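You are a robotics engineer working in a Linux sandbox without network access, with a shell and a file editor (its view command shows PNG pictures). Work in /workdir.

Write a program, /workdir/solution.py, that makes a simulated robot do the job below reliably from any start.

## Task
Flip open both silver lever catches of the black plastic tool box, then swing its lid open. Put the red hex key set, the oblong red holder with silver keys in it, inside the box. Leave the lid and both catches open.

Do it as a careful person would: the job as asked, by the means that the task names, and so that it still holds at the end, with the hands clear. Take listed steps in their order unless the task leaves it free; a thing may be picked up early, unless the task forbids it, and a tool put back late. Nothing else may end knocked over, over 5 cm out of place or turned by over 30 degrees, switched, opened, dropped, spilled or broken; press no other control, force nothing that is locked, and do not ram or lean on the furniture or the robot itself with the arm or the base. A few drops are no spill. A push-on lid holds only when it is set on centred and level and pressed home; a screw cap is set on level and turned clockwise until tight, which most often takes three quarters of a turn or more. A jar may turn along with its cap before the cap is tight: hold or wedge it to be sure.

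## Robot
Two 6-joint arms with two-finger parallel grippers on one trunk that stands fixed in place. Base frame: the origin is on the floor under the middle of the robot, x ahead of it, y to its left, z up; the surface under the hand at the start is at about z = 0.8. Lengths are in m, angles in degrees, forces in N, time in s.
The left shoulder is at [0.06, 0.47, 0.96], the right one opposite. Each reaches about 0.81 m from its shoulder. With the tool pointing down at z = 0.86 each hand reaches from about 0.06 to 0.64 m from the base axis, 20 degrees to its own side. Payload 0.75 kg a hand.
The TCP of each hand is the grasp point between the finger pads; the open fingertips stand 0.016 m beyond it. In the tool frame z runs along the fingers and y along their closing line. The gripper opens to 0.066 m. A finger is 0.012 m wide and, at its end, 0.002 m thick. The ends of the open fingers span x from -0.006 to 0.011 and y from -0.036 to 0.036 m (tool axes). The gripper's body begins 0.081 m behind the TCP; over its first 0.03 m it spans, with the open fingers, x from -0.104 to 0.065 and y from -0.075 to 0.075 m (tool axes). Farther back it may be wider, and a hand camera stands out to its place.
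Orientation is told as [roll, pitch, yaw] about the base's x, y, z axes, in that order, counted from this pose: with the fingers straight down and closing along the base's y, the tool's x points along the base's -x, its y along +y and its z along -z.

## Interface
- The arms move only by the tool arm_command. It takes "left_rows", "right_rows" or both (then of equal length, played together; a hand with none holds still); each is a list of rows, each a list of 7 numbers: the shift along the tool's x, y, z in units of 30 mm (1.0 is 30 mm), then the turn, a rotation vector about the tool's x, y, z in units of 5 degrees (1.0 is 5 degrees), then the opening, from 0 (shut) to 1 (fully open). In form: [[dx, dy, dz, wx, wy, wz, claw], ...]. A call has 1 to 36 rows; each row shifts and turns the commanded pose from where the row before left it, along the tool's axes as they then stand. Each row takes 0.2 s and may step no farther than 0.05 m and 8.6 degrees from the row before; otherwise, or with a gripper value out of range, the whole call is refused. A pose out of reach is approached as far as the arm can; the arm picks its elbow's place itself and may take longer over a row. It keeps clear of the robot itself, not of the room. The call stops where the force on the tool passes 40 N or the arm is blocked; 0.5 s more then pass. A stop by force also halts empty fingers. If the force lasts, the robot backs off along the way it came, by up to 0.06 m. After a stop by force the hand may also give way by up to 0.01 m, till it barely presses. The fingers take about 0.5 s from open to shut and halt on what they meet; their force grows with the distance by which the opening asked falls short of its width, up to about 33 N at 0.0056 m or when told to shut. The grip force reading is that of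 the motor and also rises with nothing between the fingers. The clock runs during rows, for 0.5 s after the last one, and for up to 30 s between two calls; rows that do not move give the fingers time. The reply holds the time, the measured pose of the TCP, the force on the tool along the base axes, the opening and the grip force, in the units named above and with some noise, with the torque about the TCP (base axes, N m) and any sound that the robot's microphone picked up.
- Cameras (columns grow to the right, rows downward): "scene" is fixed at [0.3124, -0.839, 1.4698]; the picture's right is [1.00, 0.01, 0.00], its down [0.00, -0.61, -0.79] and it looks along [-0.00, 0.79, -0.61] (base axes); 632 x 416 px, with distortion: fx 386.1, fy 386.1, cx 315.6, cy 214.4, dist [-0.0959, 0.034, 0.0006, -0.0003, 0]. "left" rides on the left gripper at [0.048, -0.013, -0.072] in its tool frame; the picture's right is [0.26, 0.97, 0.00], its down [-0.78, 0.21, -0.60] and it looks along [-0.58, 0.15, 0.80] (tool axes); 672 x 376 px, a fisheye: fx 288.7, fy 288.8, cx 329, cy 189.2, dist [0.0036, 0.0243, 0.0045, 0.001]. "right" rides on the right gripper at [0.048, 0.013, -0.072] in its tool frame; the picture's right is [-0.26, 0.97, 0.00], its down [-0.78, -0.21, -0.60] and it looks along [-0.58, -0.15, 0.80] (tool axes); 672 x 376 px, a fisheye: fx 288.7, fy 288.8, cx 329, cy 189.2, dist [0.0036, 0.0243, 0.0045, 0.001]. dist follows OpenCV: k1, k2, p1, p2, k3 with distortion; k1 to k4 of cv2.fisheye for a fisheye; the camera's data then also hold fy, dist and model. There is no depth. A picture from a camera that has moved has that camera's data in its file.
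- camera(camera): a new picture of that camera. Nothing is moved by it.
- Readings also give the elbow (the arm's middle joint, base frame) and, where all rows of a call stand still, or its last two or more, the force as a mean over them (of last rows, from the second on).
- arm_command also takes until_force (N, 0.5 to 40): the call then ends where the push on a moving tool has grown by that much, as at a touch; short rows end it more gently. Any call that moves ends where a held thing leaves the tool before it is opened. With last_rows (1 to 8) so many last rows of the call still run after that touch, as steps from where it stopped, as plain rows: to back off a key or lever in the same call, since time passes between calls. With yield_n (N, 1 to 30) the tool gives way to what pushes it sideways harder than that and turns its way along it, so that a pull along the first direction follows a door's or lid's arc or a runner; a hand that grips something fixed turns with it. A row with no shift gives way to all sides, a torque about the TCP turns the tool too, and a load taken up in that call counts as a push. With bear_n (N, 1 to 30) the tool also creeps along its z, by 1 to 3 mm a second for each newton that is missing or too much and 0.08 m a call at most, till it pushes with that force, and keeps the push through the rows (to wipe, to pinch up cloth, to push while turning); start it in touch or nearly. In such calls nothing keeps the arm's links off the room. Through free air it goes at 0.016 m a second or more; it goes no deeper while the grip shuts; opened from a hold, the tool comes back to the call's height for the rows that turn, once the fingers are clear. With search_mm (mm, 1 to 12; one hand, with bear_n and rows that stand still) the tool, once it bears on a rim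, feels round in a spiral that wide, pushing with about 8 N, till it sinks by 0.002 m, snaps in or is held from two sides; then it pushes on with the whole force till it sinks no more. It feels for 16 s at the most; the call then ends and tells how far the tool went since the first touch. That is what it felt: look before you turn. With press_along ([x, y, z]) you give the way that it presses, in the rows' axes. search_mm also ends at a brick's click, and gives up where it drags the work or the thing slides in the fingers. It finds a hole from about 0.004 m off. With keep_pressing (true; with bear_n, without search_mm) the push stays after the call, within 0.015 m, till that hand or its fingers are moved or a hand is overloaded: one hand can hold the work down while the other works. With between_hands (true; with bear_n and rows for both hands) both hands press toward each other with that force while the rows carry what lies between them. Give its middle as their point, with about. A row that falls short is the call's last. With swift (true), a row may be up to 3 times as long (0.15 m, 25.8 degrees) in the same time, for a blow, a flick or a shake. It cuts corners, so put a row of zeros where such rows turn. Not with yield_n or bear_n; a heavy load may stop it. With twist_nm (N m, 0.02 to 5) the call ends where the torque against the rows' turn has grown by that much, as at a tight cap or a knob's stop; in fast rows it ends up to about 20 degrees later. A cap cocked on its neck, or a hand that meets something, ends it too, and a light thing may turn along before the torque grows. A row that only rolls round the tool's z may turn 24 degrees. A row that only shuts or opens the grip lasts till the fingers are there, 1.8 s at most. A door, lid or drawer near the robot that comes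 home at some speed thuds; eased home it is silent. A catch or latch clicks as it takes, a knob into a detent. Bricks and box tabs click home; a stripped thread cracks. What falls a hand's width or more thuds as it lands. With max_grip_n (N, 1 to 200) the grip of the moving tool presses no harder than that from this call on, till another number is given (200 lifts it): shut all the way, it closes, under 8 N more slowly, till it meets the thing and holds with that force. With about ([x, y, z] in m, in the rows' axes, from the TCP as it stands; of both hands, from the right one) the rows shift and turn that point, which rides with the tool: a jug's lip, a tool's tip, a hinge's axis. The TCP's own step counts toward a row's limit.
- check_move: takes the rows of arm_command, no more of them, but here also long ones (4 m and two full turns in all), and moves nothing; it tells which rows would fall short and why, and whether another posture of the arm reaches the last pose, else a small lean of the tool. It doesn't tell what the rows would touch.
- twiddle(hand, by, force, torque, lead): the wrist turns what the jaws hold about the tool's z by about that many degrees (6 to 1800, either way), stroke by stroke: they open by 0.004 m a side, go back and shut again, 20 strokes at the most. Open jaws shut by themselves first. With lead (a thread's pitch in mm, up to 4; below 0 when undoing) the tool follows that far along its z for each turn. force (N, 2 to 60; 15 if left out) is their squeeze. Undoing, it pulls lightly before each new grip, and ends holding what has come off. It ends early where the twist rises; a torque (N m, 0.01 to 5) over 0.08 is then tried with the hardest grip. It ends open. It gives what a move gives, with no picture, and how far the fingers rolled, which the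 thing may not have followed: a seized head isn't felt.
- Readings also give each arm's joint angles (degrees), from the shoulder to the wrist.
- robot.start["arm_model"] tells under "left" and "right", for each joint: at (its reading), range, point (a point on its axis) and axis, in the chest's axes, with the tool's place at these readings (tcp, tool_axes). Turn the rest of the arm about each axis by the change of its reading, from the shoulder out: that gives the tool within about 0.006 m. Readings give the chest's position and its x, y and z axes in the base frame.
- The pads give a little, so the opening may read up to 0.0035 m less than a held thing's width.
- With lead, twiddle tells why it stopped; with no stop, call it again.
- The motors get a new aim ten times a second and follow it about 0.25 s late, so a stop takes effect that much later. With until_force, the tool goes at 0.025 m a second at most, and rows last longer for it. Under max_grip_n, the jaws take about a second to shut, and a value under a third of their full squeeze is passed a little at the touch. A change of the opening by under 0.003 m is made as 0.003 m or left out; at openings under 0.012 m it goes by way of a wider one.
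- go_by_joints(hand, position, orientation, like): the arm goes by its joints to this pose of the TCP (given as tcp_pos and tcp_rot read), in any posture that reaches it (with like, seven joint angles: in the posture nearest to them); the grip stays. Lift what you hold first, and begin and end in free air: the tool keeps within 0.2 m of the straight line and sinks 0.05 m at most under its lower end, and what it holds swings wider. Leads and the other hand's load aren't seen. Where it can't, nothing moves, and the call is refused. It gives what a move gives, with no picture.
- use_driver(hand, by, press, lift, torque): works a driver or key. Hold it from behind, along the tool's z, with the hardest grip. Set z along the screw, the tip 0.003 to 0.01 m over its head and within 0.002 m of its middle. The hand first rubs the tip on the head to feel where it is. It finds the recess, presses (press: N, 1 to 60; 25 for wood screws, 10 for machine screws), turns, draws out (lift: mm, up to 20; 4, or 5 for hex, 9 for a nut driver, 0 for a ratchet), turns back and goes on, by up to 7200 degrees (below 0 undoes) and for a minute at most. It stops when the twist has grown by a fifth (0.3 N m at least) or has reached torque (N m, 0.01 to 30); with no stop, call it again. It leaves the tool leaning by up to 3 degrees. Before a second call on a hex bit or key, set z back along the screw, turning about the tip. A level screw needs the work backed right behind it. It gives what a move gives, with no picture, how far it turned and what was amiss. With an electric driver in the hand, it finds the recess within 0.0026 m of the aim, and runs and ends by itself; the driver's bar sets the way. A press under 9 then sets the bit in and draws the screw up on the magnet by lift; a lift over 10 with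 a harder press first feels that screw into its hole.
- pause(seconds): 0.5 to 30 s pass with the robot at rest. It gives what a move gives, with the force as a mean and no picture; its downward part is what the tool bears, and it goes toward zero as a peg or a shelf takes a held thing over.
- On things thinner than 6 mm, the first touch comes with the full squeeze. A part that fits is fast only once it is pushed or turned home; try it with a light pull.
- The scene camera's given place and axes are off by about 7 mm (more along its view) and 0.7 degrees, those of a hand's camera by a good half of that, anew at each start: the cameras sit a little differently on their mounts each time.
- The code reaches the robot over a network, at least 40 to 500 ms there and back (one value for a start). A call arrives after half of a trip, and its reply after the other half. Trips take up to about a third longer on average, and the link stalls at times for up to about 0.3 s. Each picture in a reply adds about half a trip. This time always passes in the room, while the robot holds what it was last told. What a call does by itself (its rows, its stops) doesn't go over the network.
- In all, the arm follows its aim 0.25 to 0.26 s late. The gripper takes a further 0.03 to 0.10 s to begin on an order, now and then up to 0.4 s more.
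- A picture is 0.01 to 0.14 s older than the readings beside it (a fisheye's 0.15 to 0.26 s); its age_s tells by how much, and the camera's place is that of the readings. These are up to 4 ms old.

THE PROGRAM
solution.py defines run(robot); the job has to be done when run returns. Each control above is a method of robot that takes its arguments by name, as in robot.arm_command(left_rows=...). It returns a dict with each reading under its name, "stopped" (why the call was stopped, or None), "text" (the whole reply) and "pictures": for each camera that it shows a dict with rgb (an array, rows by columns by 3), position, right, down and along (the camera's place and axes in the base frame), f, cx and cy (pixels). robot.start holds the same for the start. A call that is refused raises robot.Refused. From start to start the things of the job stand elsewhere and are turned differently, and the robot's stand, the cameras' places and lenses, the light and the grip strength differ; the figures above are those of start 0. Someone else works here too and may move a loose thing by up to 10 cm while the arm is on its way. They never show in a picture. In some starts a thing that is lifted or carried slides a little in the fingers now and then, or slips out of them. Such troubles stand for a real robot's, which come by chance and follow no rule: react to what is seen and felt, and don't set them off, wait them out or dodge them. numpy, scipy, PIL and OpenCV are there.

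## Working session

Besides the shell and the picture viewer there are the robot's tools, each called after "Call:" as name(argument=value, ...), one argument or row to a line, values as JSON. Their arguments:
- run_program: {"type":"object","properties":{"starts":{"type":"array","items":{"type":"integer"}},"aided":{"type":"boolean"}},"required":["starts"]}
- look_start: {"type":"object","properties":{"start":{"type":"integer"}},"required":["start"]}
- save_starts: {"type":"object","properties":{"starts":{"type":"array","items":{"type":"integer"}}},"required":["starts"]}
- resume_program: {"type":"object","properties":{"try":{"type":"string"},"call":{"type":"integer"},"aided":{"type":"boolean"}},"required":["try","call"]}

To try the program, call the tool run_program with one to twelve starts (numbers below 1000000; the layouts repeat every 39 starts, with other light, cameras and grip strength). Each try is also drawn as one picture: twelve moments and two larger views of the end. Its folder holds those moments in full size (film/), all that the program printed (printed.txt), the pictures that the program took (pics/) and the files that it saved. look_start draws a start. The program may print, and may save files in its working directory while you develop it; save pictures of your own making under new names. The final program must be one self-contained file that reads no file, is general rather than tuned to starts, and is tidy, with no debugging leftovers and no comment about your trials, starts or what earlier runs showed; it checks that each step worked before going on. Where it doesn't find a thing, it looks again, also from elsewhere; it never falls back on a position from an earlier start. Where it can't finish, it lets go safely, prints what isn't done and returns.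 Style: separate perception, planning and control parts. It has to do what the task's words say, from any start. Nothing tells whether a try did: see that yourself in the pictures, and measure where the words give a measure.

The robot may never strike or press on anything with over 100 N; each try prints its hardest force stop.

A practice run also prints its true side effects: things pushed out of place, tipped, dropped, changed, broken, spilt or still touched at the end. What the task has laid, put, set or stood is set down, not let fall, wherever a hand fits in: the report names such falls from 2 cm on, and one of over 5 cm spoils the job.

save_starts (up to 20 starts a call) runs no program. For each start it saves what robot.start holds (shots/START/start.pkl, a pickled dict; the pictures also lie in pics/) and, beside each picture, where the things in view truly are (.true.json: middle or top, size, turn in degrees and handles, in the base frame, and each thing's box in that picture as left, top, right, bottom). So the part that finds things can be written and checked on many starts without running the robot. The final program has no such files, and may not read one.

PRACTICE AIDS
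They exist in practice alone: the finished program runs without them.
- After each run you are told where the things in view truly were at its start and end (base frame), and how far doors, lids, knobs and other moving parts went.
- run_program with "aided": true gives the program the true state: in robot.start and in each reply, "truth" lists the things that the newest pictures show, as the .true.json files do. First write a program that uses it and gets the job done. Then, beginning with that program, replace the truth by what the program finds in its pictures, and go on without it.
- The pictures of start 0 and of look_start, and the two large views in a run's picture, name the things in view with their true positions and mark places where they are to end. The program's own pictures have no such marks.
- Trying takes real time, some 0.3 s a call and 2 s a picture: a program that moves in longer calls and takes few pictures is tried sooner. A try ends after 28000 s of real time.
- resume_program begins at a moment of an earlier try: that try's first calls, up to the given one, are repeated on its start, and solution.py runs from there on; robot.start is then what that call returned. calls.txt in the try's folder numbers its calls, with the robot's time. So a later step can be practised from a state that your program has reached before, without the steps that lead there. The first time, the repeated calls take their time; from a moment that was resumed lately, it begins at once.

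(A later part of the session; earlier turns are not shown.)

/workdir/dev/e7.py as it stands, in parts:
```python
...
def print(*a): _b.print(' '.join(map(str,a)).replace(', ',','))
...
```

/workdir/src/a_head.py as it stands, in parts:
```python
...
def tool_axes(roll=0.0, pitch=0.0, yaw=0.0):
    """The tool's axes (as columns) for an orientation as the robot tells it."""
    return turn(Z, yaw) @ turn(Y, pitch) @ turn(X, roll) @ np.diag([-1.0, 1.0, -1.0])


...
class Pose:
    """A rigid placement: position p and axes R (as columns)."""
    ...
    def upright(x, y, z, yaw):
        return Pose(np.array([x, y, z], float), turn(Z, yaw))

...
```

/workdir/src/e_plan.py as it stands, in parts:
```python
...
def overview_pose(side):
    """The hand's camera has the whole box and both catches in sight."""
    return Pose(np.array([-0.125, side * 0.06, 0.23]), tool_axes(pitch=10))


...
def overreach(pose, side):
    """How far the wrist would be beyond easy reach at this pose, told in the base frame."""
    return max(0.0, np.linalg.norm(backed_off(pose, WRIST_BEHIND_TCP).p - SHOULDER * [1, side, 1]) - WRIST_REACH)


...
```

```bash
cd /workdir && cat src/g_job.py dev/dbg.py dev/mk.sh dev/lib.py
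```

```text
# ======================================================================================
# Control: looking at the work
# ======================================================================================

class Lookout:
    """Keeps track of the box and the key set, and of the hands' errors on the way."""

    def __init__(self, rig):
        self.rig = rig
        self.box = None
        self.angles = {"lid": 0, "right": 0, "left": 0}
        self.aligned = set()

    @property
    def model(self):
        return box_model(**self.angles)

    def calibrate(self, hand):
        """Measure how the hand's camera sits, from its own open fingers seen against the bench."""
        views = [hand.first_view]
        for x, y, pitch in ((0.36, 0.36, 20), (0.40, 0.44, 25), (0.38, 0.30, 30)):
            hand.follow([rest_pose(hand.side), Pose(np.array([x, hand.side * y, 1.02]), tool_axes(pitch=pitch))], 1, rest=2)
            views.append(hand.view())
            fit = fit_mount(views, hand.given_mount)
            if fit.quality > 0.6:
                break
        if fit.quality > 0.4:
            hand.mount = fit.pose
        hand.follow([rest_pose(hand.side)])

    def _take_in(self, hand, fit):
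        """The box stands upright on the bench: so a fit tells its place and heading, and the hand's height and tilt.

        Only at a hand's first sight of the box is a difference in heading put down to the hand.
        """
        in_box = fit.pose @ hand.mount.inverse()
        yaw = (hand.pose @ in_box.inverse()).yaw
        if hand.name not in self.aligned and self.box is not None and abs(yaw - self.box.yaw) < 8:
            yaw = self.box.yaw
        self.aligned.add(hand.name)
        x, y, _ = hand.pose.p - turn(Z, yaw) @ in_box.p
        self.box = Pose.upright(x, y, BENCH_Z, yaw)
        hand.correct(self.box @ in_box)

    def check(self, hand, degrees, metres):
        """Look at the box from where the hand is; both are expected where they are thought to be, within these doubts."""
        fit = fit_box(hand.view(), self.model, self.box, hand.pose.p, degrees, metres)
        if fit.quality < 0.33:
            raise Setback("the box is not seen where it was")
        self._take_in(hand, fit)

    def _stations(self):
        """Places over which to look for the box: where it was, where the scene camera sees it, along the bench."""
        if self.box is not None:
            yield self.box
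        view = self.rig.view("scene")
        fit = search_box(view, self.model, 0.7)
        if fit.quality > 0.4:
            box = view.pose @ fit.pose.inverse()
            self.box = Pose.upright(*on_level(view.pose.p, [box.p - view.pose.p] * np.ones((1, 3)), BENCH_Z)[0], BENCH_Z, box.yaw)
            yield self.box
        for x, y in ((0.45, -0.10), (0.42, 0.05), (0.48, -0.25)):
            yield Pose.upright(x, y, BENCH_Z, 0)

    def survey(self, hand):
        """Find the box and read the angles of its lid and catches; the view is returned."""
        for station in self._stations():
            hand.follow([station @ overview_pose(hand.side)], 1, rest=2)
            view = hand.view()
            degrees = 1.5 if hand.name in self.aligned else 3.0
            lids = (0, LID_OPEN) if min(self.angles["right"], self.angles["left"]) > 0 else (0,)
            fits = {lid: search_box(view, box_model(**{**self.angles, "lid": lid}), degrees, [station]) for lid in lids}
            lid = max(fits, key=lambda angle: fits[angle].merit)
            if fits[lid].quality > 0.38:
                self._take_in(hand, fits[lid])
                in_box = replace(view, pose=fits[lid].pose)
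                self.angles = {"lid": lid, **{name: catch_angle(in_box, name) for name in CATCH_Y}}
                return replace(view, pose=hand.pose @ hand.mount)
        raise Setback("the box is not found")

    def keys_in_box(self, view):
        keys = find_keys(replace(view, clear=view.clear * self._opening_in(view)), BENCH_Z + FLOOR_Z)
        return keys is not None

    def _opening_in(self, view):
        """1 where the view looks into the open box."""
        corners = [[s * HALF_DEPTH, t * HALF_LENGTH, RIM_Z] for s, t in ((-1, -1), (-1, 1), (1, 1), (1, -1))]
        rim = np.vstack([spaced(a, b, 20) for a, b in zip(corners, corners[1:] + corners[:1])])
        return cv2.fillPoly(np.zeros_like(view.clear), [np.int32(view.pixels(self.box(rim)))], 1)

    def search_keys(self, hand):
        for pose in search_poses():
            hand.follow([pose], 1, rest=2)
            keys = find_keys(hand.view(), BENCH_Z)
            if keys is not None:
                return keys.pose
        keys = find_keys(self.rig.view("scene"), BENCH_Z)
        if keys is None:
            raise Setback("the hex key set is not found")
        return keys.pose


# ======================================================================================
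# Control: the steps of the job
# ======================================================================================

class Job:
    def __init__(self, robot):
        self.rig = Rig(robot)
        self.right, self.left = self.rig.hands["right"], self.rig.hands["left"]
        self.lookout = Lookout(self.rig)

    @property
    def box(self):
        return self.lookout.box

    def prepare(self):
        for hand in (self.left, self.right):
            self.lookout.calibrate(hand)

    def hold_box(self, hand):
        """Take the handle and bear down on it, since the box is too light to stay put by itself."""
        grip = handle_grip(hand.side)
        hand.follow([self.box @ backed_off(grip, 0.11).shifted(0.02 * Z), self.box @ backed_off(grip, 0.08)], 1, rest=2)
        self.lookout.check(hand, 2.0, 0.006)
        hand.creep(self.box @ backed_off(grip, 0.02), step=0.02)
        hand.settle(self.box @ grip, 0.004)
        hand.set_gap(0)
        if not hand.holds(0.006, 0.018):
            raise Setback("the handle is not between the fingers")
        hand.relax()
        hand.push(-0.022 * Z)
        for _ in range(5):
            if hand.force[2] > 22:
                break
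            hand.push(-0.008 * Z)
        hand.push(0.003 * self.box.R[:, 0])

    def let_go_of_box(self, hand):
        hand.relax()
        hand.set_gap(0.026)
        hand.follow([backed_off(hand.pose, 0.05).shifted(0.02 * Z)], step=0.015)

    def open_catch(self, name):
        hand, holder = (self.right, self.left) if name == "right" else (self.left, self.right)
        if "left" not in self.lookout.aligned:
            self.right.follow([rest_pose(self.right.side)])
            self.lookout.survey(self.left)
        hand.follow([rest_pose(hand.side)])
        self.hold_box(holder)
        self.pinch_catch(hand, name)
        self.swing_catch(hand, holder, name)
        hand.relax()
        hand.set_gap(0.056)
        hand.follow([hand.pose.shifted(self.box.R @ [-0.02, 0, 0.07]), rest_pose(hand.side)], 1)
        self.let_go_of_box(holder)
        self.lookout.angles[name] = CATCH_OPEN

    def pinch_catch(self, hand, name):
        pinch = catch_pinch(name, self.lookout.angles[name])
        hand.follow([self.box @ pinch.shifted([-0.06, hand.side * 0.08, 0.07]), self.box @ pinch.shifted([-0.035, 0, 0.04])], 1, rest=2)
        self.lookout.check(hand, 2.0, 0.008)
        hand.creep(self.box @ pinch.shifted([-0.010, 0, 0.012]), rest=2)
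        self.lookout.check(hand, 1.5, 0.004)
        hand.settle(self.box @ pinch, [0.002, 0.006, 0.003])
        hand.set_gap(0)
        if not hand.holds(0.031, 0.039):
            raise Setback(f"the {name} catch is not between the fingers")

    def swing_catch(self, hand, holder, name):
        """Pull along the catch's arc, harder while it sticks; the holder leans against the pull as the box creeps."""
        anchor, lead, before = holder.pose.p, 0.010, -np.inf
        for _ in range(30):
            drift = (holder.pose.p - anchor) * [1, 1, 0]
            box = self.box.shifted(drift)
            angle = pinch_angle(box.inverse()(hand.pose(FINGERTIP)))
            if min(angle, before) > CATCH_OPEN - 8:
                return
            if angle < before + 3:
                lead += 0.004
            elif angle > before + 12:
                lead = max(0.016, lead - 0.012)
            if lead > 0.055 or not hand.holds(0.031, 0.039):
                break
            if np.linalg.norm(drift) > 0.002 and np.linalg.norm(holder.force) < 34:
                holder.push(-drift)
            hand.follow([box @ catch_pinch(name, min(angle, CATCH_OPEN - 5), lead)], step=0.006)
            before = angle
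        raise Setback(f"the {name} catch did not swing open")

    def open_lid(self):
        hand, under_lip = self.right, lid_hook(-3)
        hand.follow([self.box @ under_lip.shifted([-0.05, 0, 0.05])], 1, rest=2)
        self.lookout.check(hand, 2.0, 0.008)
        hand.settle(self.box @ under_lip.shifted([-0.025, 0, 0]), 0.004)
        self.lookout.check(hand, 1.5, 0.004)
        hand.set_gap(0.033)
        hand.settle(self.box @ under_lip, [0.002, 0.008, 0.003])
        for _ in range(6):
            if hand.pose.p[2] > (self.box @ lid_hook(2)).p[2]:
                break
            hand.push(0.008 * Z)
        for angle in np.arange(8, LID_OPEN - 6, 6):
            hand.creep(self.box @ lid_hook(angle), step=0.007)
        hand.follow([hand.pose.shifted(self.box.R @ [-0.08, 0, 0.02])])
        self.lookout.angles["lid"] = LID_OPEN

    def stow_keys(self):
        hand = self.right
        grasp, taken_at = self.pick_keys(hand)
        try:
            self.lay_keys_in_box(hand, grasp)
        except Setback:
            if hand.holds(0.022, 0.040):
                self.put_back(hand, taken_at)
            raise

    def pick_keys(self, hand):
        """Close in on the set, looking again at each height, and take it; the grasp and the tool's pose are returned."""
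        keys = self.lookout.search_keys(hand)
        rises = [0.13, 0.055]
        for _ in range(6):
            grasp = choose_grasp(keys, self.box, self.lookout.model)
            if rises[0] > 0.1:
                hand.follow([grasp.on(keys).shifted(0.22 * Z), grasp.on(keys).shifted(rises[0] * Z)], 1, rest=2)
            else:
                hand.creep(grasp.on(keys).shifted(rises[0] * Z), step=0.02, rest=2)
            sighting = find_keys(hand.view(), BENCH_Z)
            if sighting is None:
                raise Setback("the hex key set is not seen where it was")
            heading = keys.yaw + wrap(sighting.pose.yaw - keys.yaw, 180)
            far_off = np.linalg.norm(sighting.pose.p - keys.p) > 0.4 * rises[0] or abs(heading - keys.yaw) > 15
            keys = Pose.upright(*sighting.pose.p, heading)
            rises = [0.13, 0.055] if far_off else rises[1:]
            if not rises:
                break
        else:
            raise Setback("the hex key set does not keep its place")
        goal = grasp.on(keys)
        hand.settle(goal.shifted(0.032 * Z), [0.004, 0.004, 0.008], tries=3)
        hand.settle(goal, [0.006, 0.006, 0.003], tries=2)
        hand.set_gap(0)
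        if not hand.holds(0.022, 0.040):
            raise Setback("the hex key set is not between the fingers")
        return grasp, hand.pose

    def lay_keys_in_box(self, hand, grasp):
        place = grasp.inside_box()
        above = place.shifted(0.115 * Z)
        height = BENCH_Z + above.p[2]
        beside = self.box @ Pose(above.p * [1, 0, 1] - (HALF_LENGTH + 0.10) * Y, above.R)
        hand.follow([Pose(np.r_[hand.pose.p[:2], height + 0.02], hand.pose.R)], step=0.02)
        hand.follow([Pose(beside.p + 0.02 * Z, hand.pose.R), beside.shifted(0.02 * Z)], rest=2)
        self.lookout.check(hand, 2.0, 0.008)
        hand.creep(self.box @ above, step=0.02, rest=2)
        self.lookout.check(hand, 1.5, 0.005)
        hand.settle(self.box @ above.shifted(-0.025 * Z), [0.004, 0.008, 0.008], tries=3)
        hand.creep(self.box @ place.shifted(0.02 * Z))
        hand.creep(self.box @ place.shifted(-0.008 * Z), step=0.007, rest=1)
        hand.set_gap(0.048)
        hand.relax()
        hand.follow([hand.pose.shifted(0.04 * Z), hand.pose.shifted(0.14 * Z)], step=0.02)

    def put_back(self, hand, taken_at):
        height = BENCH_Z + 0.17
        hand.follow([Pose(np.r_[hand.pose.p[:2], height], hand.pose.R), Pose(np.r_[taken_at.p[:2], height], taken_at.R)])
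        hand.creep(taken_at.shifted(0.03 * Z), step=0.02)
        hand.creep(taken_at.shifted(-0.005 * Z), step=0.007, rest=1)

    def withdraw(self):
        """Let go of everything and bring both hands to rest."""
        for hand in (self.right, self.left):
            rest = rest_pose(hand.side)
            if np.linalg.norm(hand.pose.p - rest.p) < 0.03:
                continue
            if hand.opening == 0:
                hand.relax()
                hand.set_gap(min(hand.gap + 0.014, FULL_GAP))
            if hand.pose.p[2] < BENCH_Z + 0.20:
                clear = backed_off(hand.pose, 0.04)
                hand.follow([clear, Pose(np.r_[clear.p[:2], max(clear.p[2], BENCH_Z + 0.20)], clear.R)], step=0.02)
            hand.follow([rest], 1)

    def steps_left(self):
        """Look at the box; what is still to do is returned in its order, as pairs of a name and a step."""
        view = self.lookout.survey(self.right)
        angles = self.lookout.angles
        steps = [(f"open the {name} catch", functools.partial(self.open_catch, name))
                 for name in CATCH_Y if angles[name] < CATCH_OPEN - 15]
        if angles["lid"] < LID_OPEN:
            steps.append(("open the lid", self.open_lid))
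        if angles["lid"] < LID_OPEN or not self.lookout.keys_in_box(view):
            steps.append(("put the hex key set in the box", self.stow_keys))
        return steps


def run(robot):
    job = Job(robot)
    job.prepare()
    tries = collections.Counter()
    for _ in range(14):
        try:
            steps = job.steps_left()
            if not steps:
                break
            name, step = steps[0]
            tries[name] += 1
            if tries[name] > 3:
                break
            print("step:", name)
            step()
        except Setback as setback:
            print("setback:", setback)
        job.withdraw()
    job.withdraw()
    print("left:", [name for name, _ in steps])


import pickle as _pk, builtins as _b, atexit as _ae
_LOG=[];_T={}
def _p(*a): _b.print(' '.join(map(str,a)).replace(', ',','))
def _rpy(R): return Rotation.from_matrix(R@np.diag([-1.,1,-1])).as_euler('xyz',degrees=True).round().astype(int).tolist()
def mm(v): return (np.asarray(v)*1000).round().astype(int).tolist()
def _note(r):
    for x in r.get('truth',[]) or []:
        if 'size' in x or 'now' in x: _T[x['name']]=x
def state():
    T=_T;s=''
    for k,n in(('right tool box catch','R'),('left tool box catch','L'),('tool box lid','lid')):
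        if k in T: s+=f" {n}={T[k]['now']:.0f}"
    for k,n in(('tool box','box'),('hex key set','hex')):
        if k in T: s+=f" {n}={mm(T[k]['centre'])},{T[k]['yaw']:.0f}"
    return s
_cmd=Rig.command
def _command(self,**a):
    h='right' if 'right_rows' in a else 'left';aim=self.hands[h].aim
    try: _cmd(self,**a)
    finally:
        r=self.readings;_note(r)
        extra=[l for l in r['text'].split('\n') if not l.startswith(('chest','time','stopped','stops so')) and not any(k in l.split(':')[0] for k in('tcp_','_force','mean force','torque','finger_','joint','elbow'))]
        _p(f" [{r['time']} {h[0]}{len(a[h+'_rows'])}] p={mm(r[h+'_tcp_pos'])} lag={mm(aim.p-r[h+'_tcp_pos'])} F={np.round(r[h+'_contact_force']).astype(int).tolist()} g={r[h+'_finger_gap']*1000:.1f}"+state(),*['!!'+e[:130] for e in extra])
Rig.command=_command
def _view(self,camera):
    r=self.robot.camera(camera=camera);_note(r);v=View.of(r['pictures'][camera]);self.last=r['pictures'][camera];return v
Rig.view=_view
_hv=Hand.view
import sys as _sys
def _hview(self):
    v=_hv(self);f=_sys._getframe(1);lk=_LK[0]
    _LOG.append(dict(pic={k:x for k,x in self.rig.last.items()},hand=self.name,pose=(self.pose.p,self.pose.R),read=(self.reading.p,self.reading.R),mount=(self.mount.p,self.mount.R),given=(self.given_mount.p,self.given_mount.R),gap=self.gap,truth=dict(_T),box=lk.box and(lk.box.p,lk.box.R),angles=dict(lk.angles),
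        by=f.f_code.co_name,step=f.f_back.f_code.co_name,doubt=(f.f_locals.get('degrees'),f.f_locals.get('metres')),time=self.rig.readings['time']))
    return v
Hand.view=_hview
_LK=[None];_li=Lookout.__init__
def _linit(self,rig): _li(self,rig);_LK[0]=self;_note(rig.robot.start)
Lookout.__init__=_linit
_ti=Lookout._take_in
def _take(self,hand,fit):
    _ti(self,hand,fit)
    _p('look',len(_LOG)-1,_LOG[-1]['step'],hand.name[0],round(fit.quality,2),round(fit.support),'box',mm(self.box.p[:2]),round(self.box.yaw,1),'errz',mm(hand.error.p[2]),np.degrees(to_rotvec(hand.error.R)).round(1).tolist(),'tip',mm(self.box.inverse()(hand.pose(FINGERTIP))),_rpy(self.box.R.T@hand.pose.R))
Lookout._take_in=_take
_sv=Lookout.survey
def _survey(self,hand):
    v=_sv(self,hand);_p('survey',self.angles,'true',state());return v
Lookout.survey=_survey
_fm=fit_mount
def fit_mount(v,n):
    f=_fm(v,n);_p('mount',mm(f.pose.p-n.p),round(f.quality,2));return f
_fk=find_keys
def find_keys(v,fl):
    k=_fk(v,fl);_p('keys',len(_LOG)-1,k and(mm(k.pose.p),round(k.pose.yaw),round(k.misfit*1000,1),round(k.share_seen,2)));return k
_cg=choose_grasp
def choose_grasp(*a):
    g=_cg(*a);_p(g);return g
_run=run
def run(robot):
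    try: _run(robot)
    finally:
        for e in _LOG: e['pic']['rgb']=cv2.imencode('.png',np.asarray(e['pic']['rgb']))[1]
        _pk.dump(_LOG,open('looks.pkl','wb'));_b.print(' '*3000)
#!/bin/bash
cd /workdir; if [ "$1" = final ]; then cat src/[a-g]_*.py > solution.py; else cat src/[a-g]_*.py dev/dbg.py > solution.py; fi; python3 -c "import ast;ast.parse(open('solution.py').read())"
import glob,json,pickle,cv2,numpy as np,time
exec(''.join(open(f).read() for f in sorted(glob.glob('/workdir/src/[a-e]_*.py'))),globals())
def start(s): return pickle.load(open(f'/workdir/shots/{s}/start.pkl','rb'))
def truth(s):
    t={}
    for c in ['left','right','scene']:
        for x in json.load(open(f'/workdir/shots/{s}/pics/000_{c}.true.json'))['things']: t[x['name']]=x
    return t
def loadpic(f):
    d=json.load(open(f[:-4]+'.json'));d['rgb']=cv2.imread(f)[...,::-1].copy();return d
def paint(view,outline=None,sc=1,g=.6,im=None):
    if im is None:
        im=(255*(view.rgb[...,::-1]/255.)**g).astype('uint8');im[view.clear<.5]//=2
        im=cv2.resize(im,None,fx=sc,fy=sc,interpolation=cv2.INTER_CUBIC)
    if outline is not None:
        o=outline.visible_in(view)
        for u,s in zip(view.pixels(o.points),o.looks): cv2.circle(im,np.int32(((u+.5)*sc-.5)*16),16,{1:(0,255,0),-1:(0,0,255),0:(255,255,0),2:(0,255,255)}[s],-1,cv2.LINE_AA,4)
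    return im
def sheet(ims,cols,f,sc=1):
    h=max(i.shape[0] for i in ims);w=max(i.shape[1] for i in ims);out=np.zeros((h*((len(ims)+cols-1)//cols),w*cols,3),'uint8')
    for k,i in enumerate(ims): out[k//cols*h:][:i.shape[0],k%cols*w:k%cols*w+i.shape[1]]=i
    cv2.imwrite(f,cv2.resize(out,None,fx=sc,fy=sc,interpolation=cv2.INTER_AREA))
def label(im,t): cv2.putText(im,t,(5,18),0,.6,(0,255,255),2);return im
```

View /workdir/start0/pics/000_scene.png

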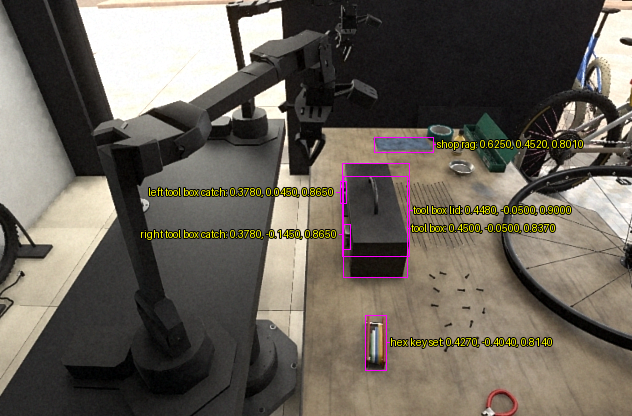

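```bash
cd /workdir/dev && cat > o1.py <<'E'
from lib import *
for bx,by in ((.4,-.05),(.4,-.1),(.5,-.05),(.5,-.1),(.55,-.15)):
  box=Pose.upright(bx,by,.8,0)
  for p,pitch,roll in (([-.125,.06,.23],10,0),([-.125,.14,.2],10,-15),([-.125,.12,.2],0,-25),([-.15,.14,.2],0,-20)):
    print(bx,by,p,pitch,roll,round(overreach(box@Pose(np.array(p),tool_axes(roll,pitch)),1),3), tool_axes(roll,pitch)[:,2].round(2))
E
python3 o1.py; ls ../runs; ls ../runs/012_start0 ../runs/012_start0/film
```

```text
0.4 -0.05 [-0.125, 0.06, 0.23] 10 0 0.008 [-0.17  0.   -0.98]
0.4 -0.05 [-0.125, 0.14, 0.2] 10 -15 0.0 [-0.17 -0.26 -0.95]
0.4 -0.05 [-0.125, 0.12, 0.2] 0 -25 0.0 [ 0.   -0.42 -0.91]
0.4 -0.05 [-0.15, 0.14, 0.2] 0 -20 0.0 [ 0.   -0.34 -0.94]
0.4 -0.1 [-0.125, 0.06, 0.23] 10 0 0.047 [-0.17  0.   -0.98]
0.4 -0.1 [-0.125, 0.14, 0.2] 10 -15 0.0 [-0.17 -0.26 -0.95]
0.4 -0.1 [-0.125, 0.12, 0.2] 0 -25 0.0 [ 0.   -0.42 -0.91]
0.4 -0.1 [-0.15, 0.14, 0.2] 0 -20 0.0 [ 0.   -0.34 -0.94]
0.5 -0.05 [-0.125, 0.06, 0.23] 10 0 0.057 [-0.17  0.   -0.98]
0.5 -0.05 [-0.125, 0.14, 0.2] 10 -15 0.0 [-0.17 -0.26 -0.95]
0.5 -0.05 [-0.125, 0.12, 0.2] 0 -25 0.0 [ 0.   -0.42 -0.91]
0.5 -0.05 [-0.15, 0.14, 0.2] 0 -20 0.0 [ 0.   -0.34 -0.94]
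0.5 -0.1 [-0.125, 0.06, 0.23] 10 0 0.094 [-0.17  0.   -0.98]
0.5 -0.1 [-0.125, 0.14, 0.2] 10 -15 0.0 [-0.17 -0.26 -0.95]
0.5 -0.1 [-0.125, 0.12, 0.2] 0 -25 0.0 [ 0.   -0.42 -0.91]
0.5 -0.1 [-0.15, 0.14, 0.2] 0 -20 0.0 [ 0.   -0.34 -0.94]
0.55 -0.15 [-0.125, 0.06, 0.23] 10 0 0.158 [-0.17  0.   -0.98]
0.55 -0.15 [-0.125, 0.14, 0.2] 10 -15 0.049 [-0.17 -0.26 -0.95]
0.55 -0.15 [-0.125, 0.12, 0.2] 0 -25 0.016 [ 0.   -0.42 -0.91]
0.55 -0.15 [-0.15, 0.14, 0.2] 0 -20 0.0 [ 0.   -0.34 -0.94]
003_start0
004_start0
005_start0
006_start0
007_start0
008_start0
009_start0
010_start0
011_start0
012_start0
../runs/012_start0:
calls.txt
film
film.png
pics
printed.txt
solution.py

../runs/012_start0/film:
00_125s.png
01_132s.png
02_132s.png
03_140s.png
04_148s.png
05_148s.png
06_148s.png
07_156s.png
08_164s.png
09_169s.png
10_169s.png
11_169s.png
```

```bash
cd /workdir && python3 - <<'E'
s=open('src/e_plan.py').read()
s=s.replace("return Pose(np.array([-0.125, side * 0.06, 0.23]), tool_axes(pitch=10))","return Pose(np.array([-0.13, side * 0.12, 0.21]), tool_axes(roll=-side * 18, pitch=8))")
open('src/e_plan.py','w').write(s)
E
dev/mk.sh
```

```text
(no output)
```

Call:
run_program(
  starts=[0],
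  aided=true,
)

```text
start 0: the program ran to its end; ended at 162 s after 106 calls; force stops 0; side effects: none; picture: runs/013_start0/film.png
truly, at the start (base frame, m): left tool box catch middle [0.378, 0.045, 0.865], turned to 0.0 degrees (shut 0.0, open 80.0); right tool box catch middle [0.378, -0.145, 0.865], turned to 0.0 degrees (shut 0.0, open 80.0); tool box lid middle [0.448, -0.05, 0.9], turned to -0.0 degrees (shut 0.0, open 105.0); hex key set middle [0.427, -0.404, 0.814], turned 84.0 degrees; tool box middle [0.45, -0.05, 0.837], turned -90.0 degrees; shop rag middle [0.625, 0.452, 0.801], its own corners [[0.521, 0.494, 0.801], [0.522, 0.494, 0.803], [0.721, 0.503, 0.802], [0.72, 0.506, 0.801]], 52% lying open
truly, at the end (base frame, m): left tool box catch middle [0.389, 0.038, 0.865], turned to 0.0 degrees (shut 0.0, open 80.0); right tool box catch middle [0.373, -0.152, 0.84], turned to 80.0 degrees (shut 0.0, open 80.0); tool box lid middle [0.461, -0.056, 0.9], turned to -0.0 degrees (shut 0.0, open 105.0); hex key set middle [0.427, -0.404, 0.814], turned 84.0 degrees; spoke nipple middle [0.568, -0.414, 0.803], turned 151.0 degrees; tool box middle [0.463, -0.056, 0.837], turned -89.0 degrees; spoke nipple middle [0.61, -0.211, 0.803], turned -116.0 degrees; spoke nipple middle [0.635, -0.357, 0.803], turned 144.0 degrees; spoke nipple middle [0.636, -0.314, 0.803], turned -91.0 degrees; spoke nipple middle [0.634, -0.397, 0.803], turned -28.0 degrees; spoke nipple middle [0.64, -0.263, 0.803], turned -95.0 degrees; shop rag middle [0.625, 0.452, 0.801], its own corners [[0.521, 0.494, 0.801], [0.522, 0.494, 0.803], [0.721, 0.503, 0.802], [0.72, 0.506, 0.801]], 52% lying open
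truly, parts that move: left tool box catch turns from 0 (shut) to 80 (open) degrees: 0 at the start, 0 to 0 on the way, 0 at the end; right tool box catch turns from 0 (shut) to 80 (open) degrees: 0 at the start, 0 to 80 on the way, 80 at the end; tool box lid turns from 0 (shut) to 105 (open) degrees: -0 at the start, -0 to -0 on the way, -0 at the end
```

```bash
cd /workdir && cut -c1-210 runs/013_start0/printed.txt | grep -v '^\s*$'
```

```text
 [2.8 l11] p=[358,360,1021] lag=[2,0,-1] F=[-13,4,-6] g=66.0 R=0 L=0 lid=-0 box=[450,-50,837],-90 hex=[427,-404,814],84
mount [-5,-3,3] 0.76
 [4.5 l3] p=[302,330,1068] lag=[-2,0,2] F=[10,-6,7] g=66.0 R=0 L=0 lid=-0 box=[450,-50,837],-90 hex=[427,-404,814],84
 [7.3 r11] p=[357,-361,1022] lag=[3,1,-2] F=[-15,-3,-7] g=66.0 R=0 L=0 lid=-0 box=[450,-50,837],-90 hex=[427,-404,814],84
mount [-8,-2,9] 0.79
 [9.0 r3] p=[303,-329,1069] lag=[-3,-1,1] F=[12,5,7] g=66.0 R=0 L=0 lid=-0 box=[450,-50,837],-90 hex=[427,-404,814],84
 [12.9 r9] p=[320,-160,1012] lag=[2,5,-2] F=[-10,-10,-4] g=66.0 R=0 L=0 lid=-0 box=[450,-50,837],-90 hex=[427,-404,814],84
look 2 _survey r 0.64 133 box [455,-56] -0.1 errz 8 [2.5,0.5,-2.7] tip [-137,-98,205] [20,9,-2]
survey {'lid': 0,'right': 0,'left': 0} true  R=0 L=0 lid=-0 box=[450,-50,837],-90 hex=[427,-404,814],84
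step: open the right catch
 [17.2 r7] p=[304,-326,1061] lag=[-4,-4,2] F=[11,8,5] g=66.0 R=0 L=0 lid=-0 box=[450,-50,837],-90 hex=[427,-404,814],84
 [20.2 l12] p=[326,70,1009] lag=[-1,-5,1] F=[-9,12,-3] g=66.0 R=0 L=0 lid=-0 box=[450,-50,837],-90 hex=[427,-404,814],84
look 3 _survey l 0.57 123 box [454,-47] -0.1 errz 3 [0.3,-1.2,0.4] tip [-131,112,197] [-17,6,0]
survey {'lid': 0,'right': 0,'left': 0} true  R=0 L=0 lid=-0 box=[450,-50,837],-90 hex=[427,-404,814],84
 [23.2 r1] p=[303,-328,1061] lag=[-3,-2,2] F=[8,7,2] g=66.0 R=0 L=0 lid=-0 box=[450,-50,837],-90 hex=[427,-404,814],84
 [27.1 l16] p=[433,27,1001] lag=[0,-3,-2] F=[2,1,7] g=66.0 R=0 L=0 lid=-0 box=[450,-50,837],-90 hex=[427,-404,814],84
look 4 hold_box l 0.52 50 box [453,-53] 0.1 errz 3 [-1.9,-0.6,0.4] tip [-16,69,192] [-27,38,73]
 [28.9 l4] p=[448,-19,950] lag=[-1,-4,3] F=[-11,14,0] g=66.0 R=0 L=0 lid=-0 box=[450,-50,837],-90 hex=[427,-404,814],84
 [30.1 l3] p=[454,-34,942] lag=[-2,-2,2] F=[-14,15,-2] g=66.0 R=0 L=0 lid=-0 box=[450,-50,837],-90 hex=[427,-404,814],84
 [31.8 l3] p=[454,-35,941] lag=[-1,-2,3] F=[0,2,3] g=13.6 R=0 L=0 lid=-0 box=[453,-51,837],-90 hex=[427,-404,814],84
 [32.6 l1] p=[454,-35,941] lag=[0,0,0] F=[-6,7,2] g=13.6 R=0 L=0 lid=-0 box=[453,-50,837],-90 hex=[427,-404,814],84
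 [33.9 l3] p=[458,-37,939] lag=[-4,2,-20] F=[4,-2,16] g=13.6 R=0 L=0 lid=-0 box=[456,-52,837],-90 hex=[427,-404,814],84
 [34.9 l2] p=[459,-38,938] lag=[-5,3,-27] F=[3,-3,18] g=13.6 R=0 L=0 lid=-0 box=[457,-53,837],-90 hex=[427,-404,814],84
 [36.0 l2] p=[459,-38,937] lag=[-6,3,-34] F=[3,-2,22] g=13.6 R=0 L=0 lid=-0 box=[458,-53,837],-90 hex=[427,-404,814],84
 [37.0 l2] p=[460,-39,935] lag=[-6,4,-40] F=[0,1,23] g=13.4 R=0 L=0 lid=-0 box=[458,-53,837],-90 hex=[427,-404,814],84
 [37.9 l1] p=[460,-39,934] lag=[-4,4,-40] F=[-13,13,20] g=13.2 R=0 L=0 lid=-0 box=[458,-53,837],-90 hex=[427,-404,814],84
 [40.7 r11] p=[340,-150,924] lag=[1,2,-2] F=[-7,-14,-3] g=66.0 R=0 L=0 lid=-0 box=[458,-54,837],-90 hex=[427,-404,814],84
look 5 pinch_catch r 0.76 131 box [467,-59] -0.3 errz 2 [3.0,1.6,-2.7] tip [-122,-91,111] [1,-17,0]
 [43.1 r6] p=[376,-154,900] lag=[4,2,-2] F=[-10,-11,1] g=66.0 R=0 L=0 lid=-0 box=[458,-54,837],-90 hex=[427,-404,814],84
look 6 pinch_catch r 0.71 98 box [466,-58] -0.1 errz 1 [3.1,1.4,-2.7] tip [-85,-96,86] [0,-18,0]
 [44.8 r3] p=[389,-152,889] lag=[4,1,-2] F=[-11,-11,0] g=66.0 R=0 L=0 lid=-0 box=[458,-54,837],-90 hex=[427,-404,814],84
 [46.3 r3] p=[390,-152,888] lag=[3,1,-2] F=[-10,-10,4] g=35.6 R=-0 L=0 lid=-0 box=[458,-54,837],-90 hex=[427,-404,814],84
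 [47.7 r4] p=[378,-152,885] lag=[-6,-1,0] F=[15,16,2] g=35.4 R=17 L=0 lid=-0 box=[458,-54,837],-90 hex=[427,-404,814],84
 [49.0 r3] p=[365,-151,879] lag=[-5,-2,-4] F=[10,9,0] g=35.6 R=37 L=0 lid=-0 box=[456,-56,837],-90 hex=[427,-404,814],84
 [49.8 l1] p=[459,-42,934] lag=[-1,9,-39] F=[-12,8,20] g=13.2 R=38 L=0 lid=-0 box=[456,-56,837],-90 hex=[427,-404,814],84
 [51.1 r3] p=[357,-148,874] lag=[-6,-7,-9] F=[10,11,5] g=35.6 R=50 L=0 lid=-0 box=[455,-57,837],-90 hex=[427,-404,814],84
 [51.9 l1] p=[458,-43,933] lag=[3,13,-39] F=[-6,-1,20] g=13.2 R=50 L=0 lid=-0 box=[455,-57,837],-90 hex=[427,-404,814],84
 [52.8 r1] p=[356,-148,873] lag=[-8,-8,-13] F=[11,11,7] g=35.6 R=52 L=0 lid=-0 box=[455,-57,837],-90 hex=[427,-404,814],84
 [53.6 l1] p=[458,-43,933] lag=[6,16,-39] F=[-6,-3,19] g=13.2 R=52 L=0 lid=-0 box=[455,-57,837],-90 hex=[427,-404,814],84
 [54.4 r1] p=[354,-148,870] lag=[-8,-8,-14] F=[15,14,5] g=35.6 R=57 L=0 lid=-0 box=[455,-57,837],-90 hex=[427,-404,814],84
 [55.3 l1] p=[458,-43,933] lag=[9,19,-39] F=[-7,-6,18] g=13.2 R=57 L=0 lid=-0 box=[455,-57,837],-90 hex=[427,-404,814],84
 [56.1 r1] p=[353,-148,867] lag=[-8,-8,-15] F=[14,13,6] g=35.6 R=60 L=0 lid=-0 box=[455,-57,837],-90 hex=[427,-404,814],84
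 [57.0 l1] p=[458,-43,933] lag=[12,23,-39] F=[-2,-13,18] g=13.2 R=61 L=0 lid=-0 box=[455,-57,837],-90 hex=[427,-404,814],84
 [57.8 r1] p=[352,-147,865] lag=[-7,-9,-16] F=[12,12,8] g=35.6 R=64 L=0 lid=-0 box=[455,-57,837],-90 hex=[427,-404,814],84
 [58.7 l1] p=[458,-42,932] lag=[15,25,-38] F=[-5,-12,17] g=13.2 R=65 L=0 lid=-0 box=[455,-57,837],-90 hex=[427,-404,814],84
 [59.5 r1] p=[351,-147,861] lag=[-6,-9,-14] F=[10,11,8] g=35.6 R=70 L=0 lid=-0 box=[455,-57,837],-90 hex=[427,-404,814],84
 [60.4 l1] p=[461,-38,924] lag=[15,22,-30] F=[-6,-9,14] g=10.0 R=71 L=0 lid=-0 box=[454,-57,837],-90 hex=[427,-404,814],84
 [61.2 r1] p=[350,-147,855] lag=[-3,-7,-13] F=[3,-1,10] g=35.6 R=78 L=0 lid=-0 box=[454,-57,837],-90 hex=[427,-404,814],84
 [62.1 l1] p=[461,-38,924] lag=[15,20,-30] F=[-15,2,12] g=9.6 R=79 L=0 lid=-0 box=[454,-57,837],-90 hex=[427,-404,814],84
 [63.1 r2] p=[352,-146,853] lag=[-1,-5,-19] F=[-9,-13,21] g=35.6 R=80 L=0 lid=-0 box=[456,-55,837],-89 hex=[427,-404,814],84
 [64.0 l1] p=[464,-35,924] lag=[10,14,-29] F=[-16,9,13] g=9.6 R=80 L=0 lid=-0 box=[457,-55,837],-89 hex=[427,-404,814],84
 [65.0 r2] p=[356,-143,852] lag=[-2,-6,-22] F=[-11,-15,26] g=35.6 R=80 L=0 lid=-0 box=[459,-53,837],-89 hex=[427,-404,814],84
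 [66.1 r2] p=[356,-143,851] lag=[0,0,0] F=[0,-2,0] g=35.6 R=80 L=0 lid=-0 box=[460,-53,837],-89 hex=[427,-404,814],84
 [67.5 r3] p=[356,-143,851] lag=[0,0,0] F=[0,2,-2] g=55.6 R=80 L=0 lid=-0 box=[460,-53,837],-89 hex=[427,-404,814],84
 [70.6 r12] p=[299,-328,1065] lag=[1,-2,4] F=[-3,-1,-9] g=65.6 R=80 L=0 lid=-0 box=[460,-53,837],-89 hex=[427,-404,814],84
 [71.8 l3] p=[467,-33,924] lag=[0,0,0] F=[-9,8,3] g=9.6 R=80 L=0 lid=-0 box=[460,-53,837],-89 hex=[427,-404,814],84
 [73.7 l3] p=[469,-33,927] lag=[-2,-1,-3] F=[1,2,1] g=25.4 R=80 L=0 lid=-0 box=[457,-53,837],-90 hex=[427,-404,814],84
 [75.3 l5] p=[457,-2,962] lag=[-3,2,20] F=[14,-14,-3] g=25.6 R=80 L=0 lid=-0 box=[455,-50,837],-90 hex=[427,-404,814],84
 [76.8 l3] p=[447,24,976] lag=[-2,0,21] F=[9,-9,-5] g=25.6 R=80 L=0 lid=-0 box=[455,-50,837],-90 hex=[427,-404,814],84
 [80.2 l14] p=[304,328,1065] lag=[-4,2,2] F=[10,-6,4] g=65.6 R=80 L=0 lid=-0 box=[455,-50,837],-90 hex=[427,-404,814],84
 [82.5 r8] p=[334,-182,1008] lag=[2,4,0] F=[-11,-10,-4] g=65.6 R=80 L=0 lid=-0 box=[455,-50,837],-90 hex=[427,-404,814],84
look 7 _survey r 0.53 118 box [461,-57] 0.1 errz 7 [2.5,0.3,-2.7] tip [-129,-120,200] [17,7,0]
survey {'lid': 0,'right': 60,'left': 0} true  R=80 L=0 lid=-0 box=[455,-50,837],-90 hex=[427,-404,814],84
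step: open the right catch
 [85.9 r6] p=[301,-327,1059] lag=[-1,-3,4] F=[10,8,4] g=65.6 R=80 L=0 lid=-0 box=[455,-50,837],-90 hex=[427,-404,814],84
 [90.2 l18] p=[438,20,996] lag=[0,-5,2] F=[-9,10,0] g=65.6 R=80 L=0 lid=-0 box=[455,-50,837],-90 hex=[427,-404,814],84
look 8 hold_box l 0.58 64 box [457,-48] 0.7 errz 6 [-0.7,0.1,0.4] tip [-13,58,190] [-25,34,74]
 [91.8 l3] p=[450,-16,952] lag=[1,-4,3] F=[-11,12,0] g=65.6 R=80 L=0 lid=-0 box=[455,-50,837],-90 hex=[427,-404,814],84
 [93.0 l3] p=[457,-28,938] lag=[1,-4,4] F=[-11,14,0] g=65.6 R=80 L=0 lid=-0 box=[455,-50,837],-90 hex=[427,-404,814],84
 [94.7 l3] p=[457,-29,937] lag=[0,-3,4] F=[-13,14,0] g=13.0 R=80 L=0 lid=-0 box=[456,-50,837],-90 hex=[427,-404,814],84
 [95.5 l1] p=[457,-29,937] lag=[0,0,0] F=[-7,7,3] g=12.8 R=80 L=0 lid=-0 box=[456,-50,837],-90 hex=[427,-404,814],84
 [96.8 l3] p=[460,-31,937] lag=[-3,2,-21] F=[1,-2,16] g=13.2 R=80 L=0 lid=-0 box=[458,-52,837],-90 hex=[427,-404,814],84
 [97.8 l2] p=[462,-32,936] lag=[-4,3,-28] F=[2,-3,19] g=13.2 R=80 L=0 lid=-0 box=[460,-53,837],-89 hex=[427,-404,814],84
 [98.9 l2] p=[462,-33,935] lag=[-5,4,-36] F=[0,-1,22] g=13.2 R=80 L=0 lid=-0 box=[460,-54,837],-89 hex=[427,-404,814],84
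 [99.7 l1] p=[463,-33,935] lag=[-2,4,-36] F=[-7,6,19] g=13.2 R=80 L=0 lid=-0 box=[460,-54,837],-89 hex=[427,-404,814],84
 [103.0 r13] p=[310,-147,897] lag=[1,3,-2] F=[-5,-12,3] g=65.6 R=80 L=0 lid=-0 box=[460,-54,837],-89 hex=[427,-404,814],84
setback: the box is not seen where it was
 [105.4 r7] p=[278,-150,984] lag=[0,2,9] F=[1,-2,-10] g=65.6 R=80 L=0 lid=-0 box=[461,-54,837],-89 hex=[427,-404,814],84
 [107.7 r8] p=[298,-330,1063] lag=[2,0,0] F=[-10,-6,-10] g=65.6 R=80 L=0 lid=-0 box=[461,-54,837],-89 hex=[427,-404,814],84
 [108.9 l3] p=[463,-33,935] lag=[0,0,0] F=[-8,9,2] g=13.2 R=80 L=0 lid=-0 box=[461,-54,837],-89 hex=[427,-404,814],84
 [111.2 l3] p=[463,-33,935] lag=[0,-1,0] F=[-8,10,-3] g=27.2 R=80 L=0 lid=-0 box=[461,-54,837],-89 hex=[427,-404,814],84
 [112.9 l5] p=[451,-5,968] lag=[-1,-2,26] F=[0,0,-8] g=27.2 R=80 L=0 lid=-0 box=[460,-53,837],-89 hex=[427,-404,814],84
 [116.3 l14] p=[304,328,1061] lag=[-4,2,4] F=[10,-7,3] g=66.0 R=80 L=0 lid=-0 box=[460,-53,837],-89 hex=[427,-404,814],84
 [118.5 r8] p=[329,-174,1004] lag=[0,5,-1] F=[-11,-11,-4] g=65.6 R=80 L=0 lid=-0 box=[460,-53,837],-89 hex=[427,-404,814],84
look 10 _survey r 0.57 111 box [464,-58] 0.7 errz 6 [2.8,0.3,-2.7] tip [-139,-109,195] [18,8,0]
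survey {'lid': 0,'right': 60,'left': 0} true  R=80 L=0 lid=-0 box=[460,-53,837],-89 hex=[427,-404,814],84
step: open the right catch
 [122.2 r6] p=[302,-326,1062] lag=[-2,-5,2] F=[11,9,4] g=65.6 R=80 L=0 lid=-0 box=[460,-53,837],-89 hex=[427,-404,814],84
 [126.4 l18] p=[442,16,993] lag=[0,-3,3] F=[-11,12,-1] g=66.0 R=80 L=0 lid=-0 box=[460,-53,837],-89 hex=[427,-404,814],84
look 11 hold_box l 0.54 61 box [458,-57] 0.4 errz 2 [-1.9,1.7,0.4] tip [-12,62,184] [-25,37,75]
 [128.0 l3] p=[452,-22,955] lag=[0,-5,4] F=[-11,13,-1] g=66.0 R=80 L=0 lid=-0 box=[460,-53,837],-89 hex=[427,-404,814],84
 [129.2 l3] p=[459,-38,943] lag=[-1,-3,3] F=[-12,15,-1] g=66.0 R=80 L=0 lid=-0 box=[460,-53,837],-89 hex=[427,-404,814],84
 [130.9 l3] p=[460,-38,943] lag=[-1,-3,3] F=[-11,12,1] g=15.2 R=80 L=0 lid=-0 box=[459,-53,837],-89 hex=[427,-404,814],84
 [131.7 l1] p=[460,-38,943] lag=[0,0,0] F=[-12,12,0] g=15.0 R=80 L=0 lid=-0 box=[459,-53,837],-89 hex=[427,-404,814],84
 [133.0 l3] p=[463,-41,942] lag=[-3,2,-21] F=[2,-3,16] g=15.2 R=80 L=0 lid=-0 box=[462,-56,837],-90 hex=[427,-404,814],84
 [134.0 l2] p=[464,-41,940] lag=[-4,3,-28] F=[4,-5,16] g=15.2 R=80 L=0 lid=-0 box=[463,-56,837],-90 hex=[427,-404,814],84
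 [135.1 l2] p=[465,-42,938] lag=[-5,3,-33] F=[1,1,20] g=14.2 R=80 L=0 lid=-0 box=[463,-56,837],-90 hex=[427,-404,814],84
 [136.1 l2] p=[466,-43,937] lag=[-7,4,-40] F=[0,1,23] g=14.0 R=80 L=0 lid=-0 box=[464,-57,837],-89 hex=[427,-404,814],84
 [136.9 l1] p=[466,-43,937] lag=[-4,4,-40] F=[-6,6,22] g=14.0 R=80 L=0 lid=-0 box=[464,-57,837],-89 hex=[427,-404,814],84
 [140.2 r13] p=[312,-153,901] lag=[0,1,-5] F=[-6,-11,3] g=65.6 R=80 L=0 lid=-0 box=[464,-57,837],-89 hex=[427,-404,814],84
look 12 pinch_catch r 0.34 56 box [470,-61] -0.3 errz 14 [-1.5,7.8,-3.1] tip [-146,-93,104] [-6,-47,5]
 [142.7 r7] p=[348,-149,861] lag=[0,-6,-6] F=[1,5,4] g=65.6 R=80 L=0 lid=-0 box=[464,-58,837],-89 hex=[427,-404,814],84
setback: the box is not seen where it was
 [145.5 r9] p=[315,-151,976] lag=[0,1,10] F=[1,-3,-9] g=65.6 R=80 L=0 lid=-0 box=[465,-58,837],-89 hex=[427,-404,814],84
 [147.9 r8] p=[299,-332,1055] lag=[1,2,2] F=[-5,-1,-10] g=65.6 R=80 L=0 lid=-0 box=[465,-58,837],-89 hex=[427,-404,814],84
 [149.3 l4] p=[467,-43,937] lag=[0,0,0] F=[-10,11,0] g=14.0 R=80 L=0 lid=-0 box=[465,-58,837],-89 hex=[427,-404,814],84
 [151.6 l3] p=[466,-44,937] lag=[1,0,0] F=[4,-4,1] g=28.0 R=80 L=0 lid=-0 box=[465,-58,837],-89 hex=[427,-404,814],84
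 [153.2 l5] p=[454,-16,970] lag=[0,-1,27] F=[0,0,-9] g=28.0 R=80 L=0 lid=-0 box=[463,-56,837],-89 hex=[427,-404,814],84
 [156.7 l14] p=[303,326,1065] lag=[-3,5,2] F=[10,-7,4] g=66.0 R=80 L=0 lid=-0 box=[463,-56,837],-89 hex=[427,-404,814],84
 [158.9 r8] p=[339,-185,998] lag=[1,4,-2] F=[-11,-10,-4] g=65.6 R=80 L=0 lid=-0 box=[463,-56,837],-89 hex=[427,-404,814],84
look 14 _survey r 0.52 124 box [467,-62] 0.4 errz 8 [2.4,0.5,-3.2] tip [-130,-116,191] [22,1,-1]
survey {'lid': 0,'right': 60,'left': 0} true  R=80 L=0 lid=-0 box=[463,-56,837],-89 hex=[427,-404,814],84
 [162.4 r6] p=[303,-327,1060] lag=[-3,-3,2] F=[10,8,4] g=65.6 R=80 L=0 lid=-0 box=[463,-56,837],-89 hex=[427,-404,814],84
left: ['open the right catch', 'open the left catch', 'open the lid', 'put the hex key set in the box']
```

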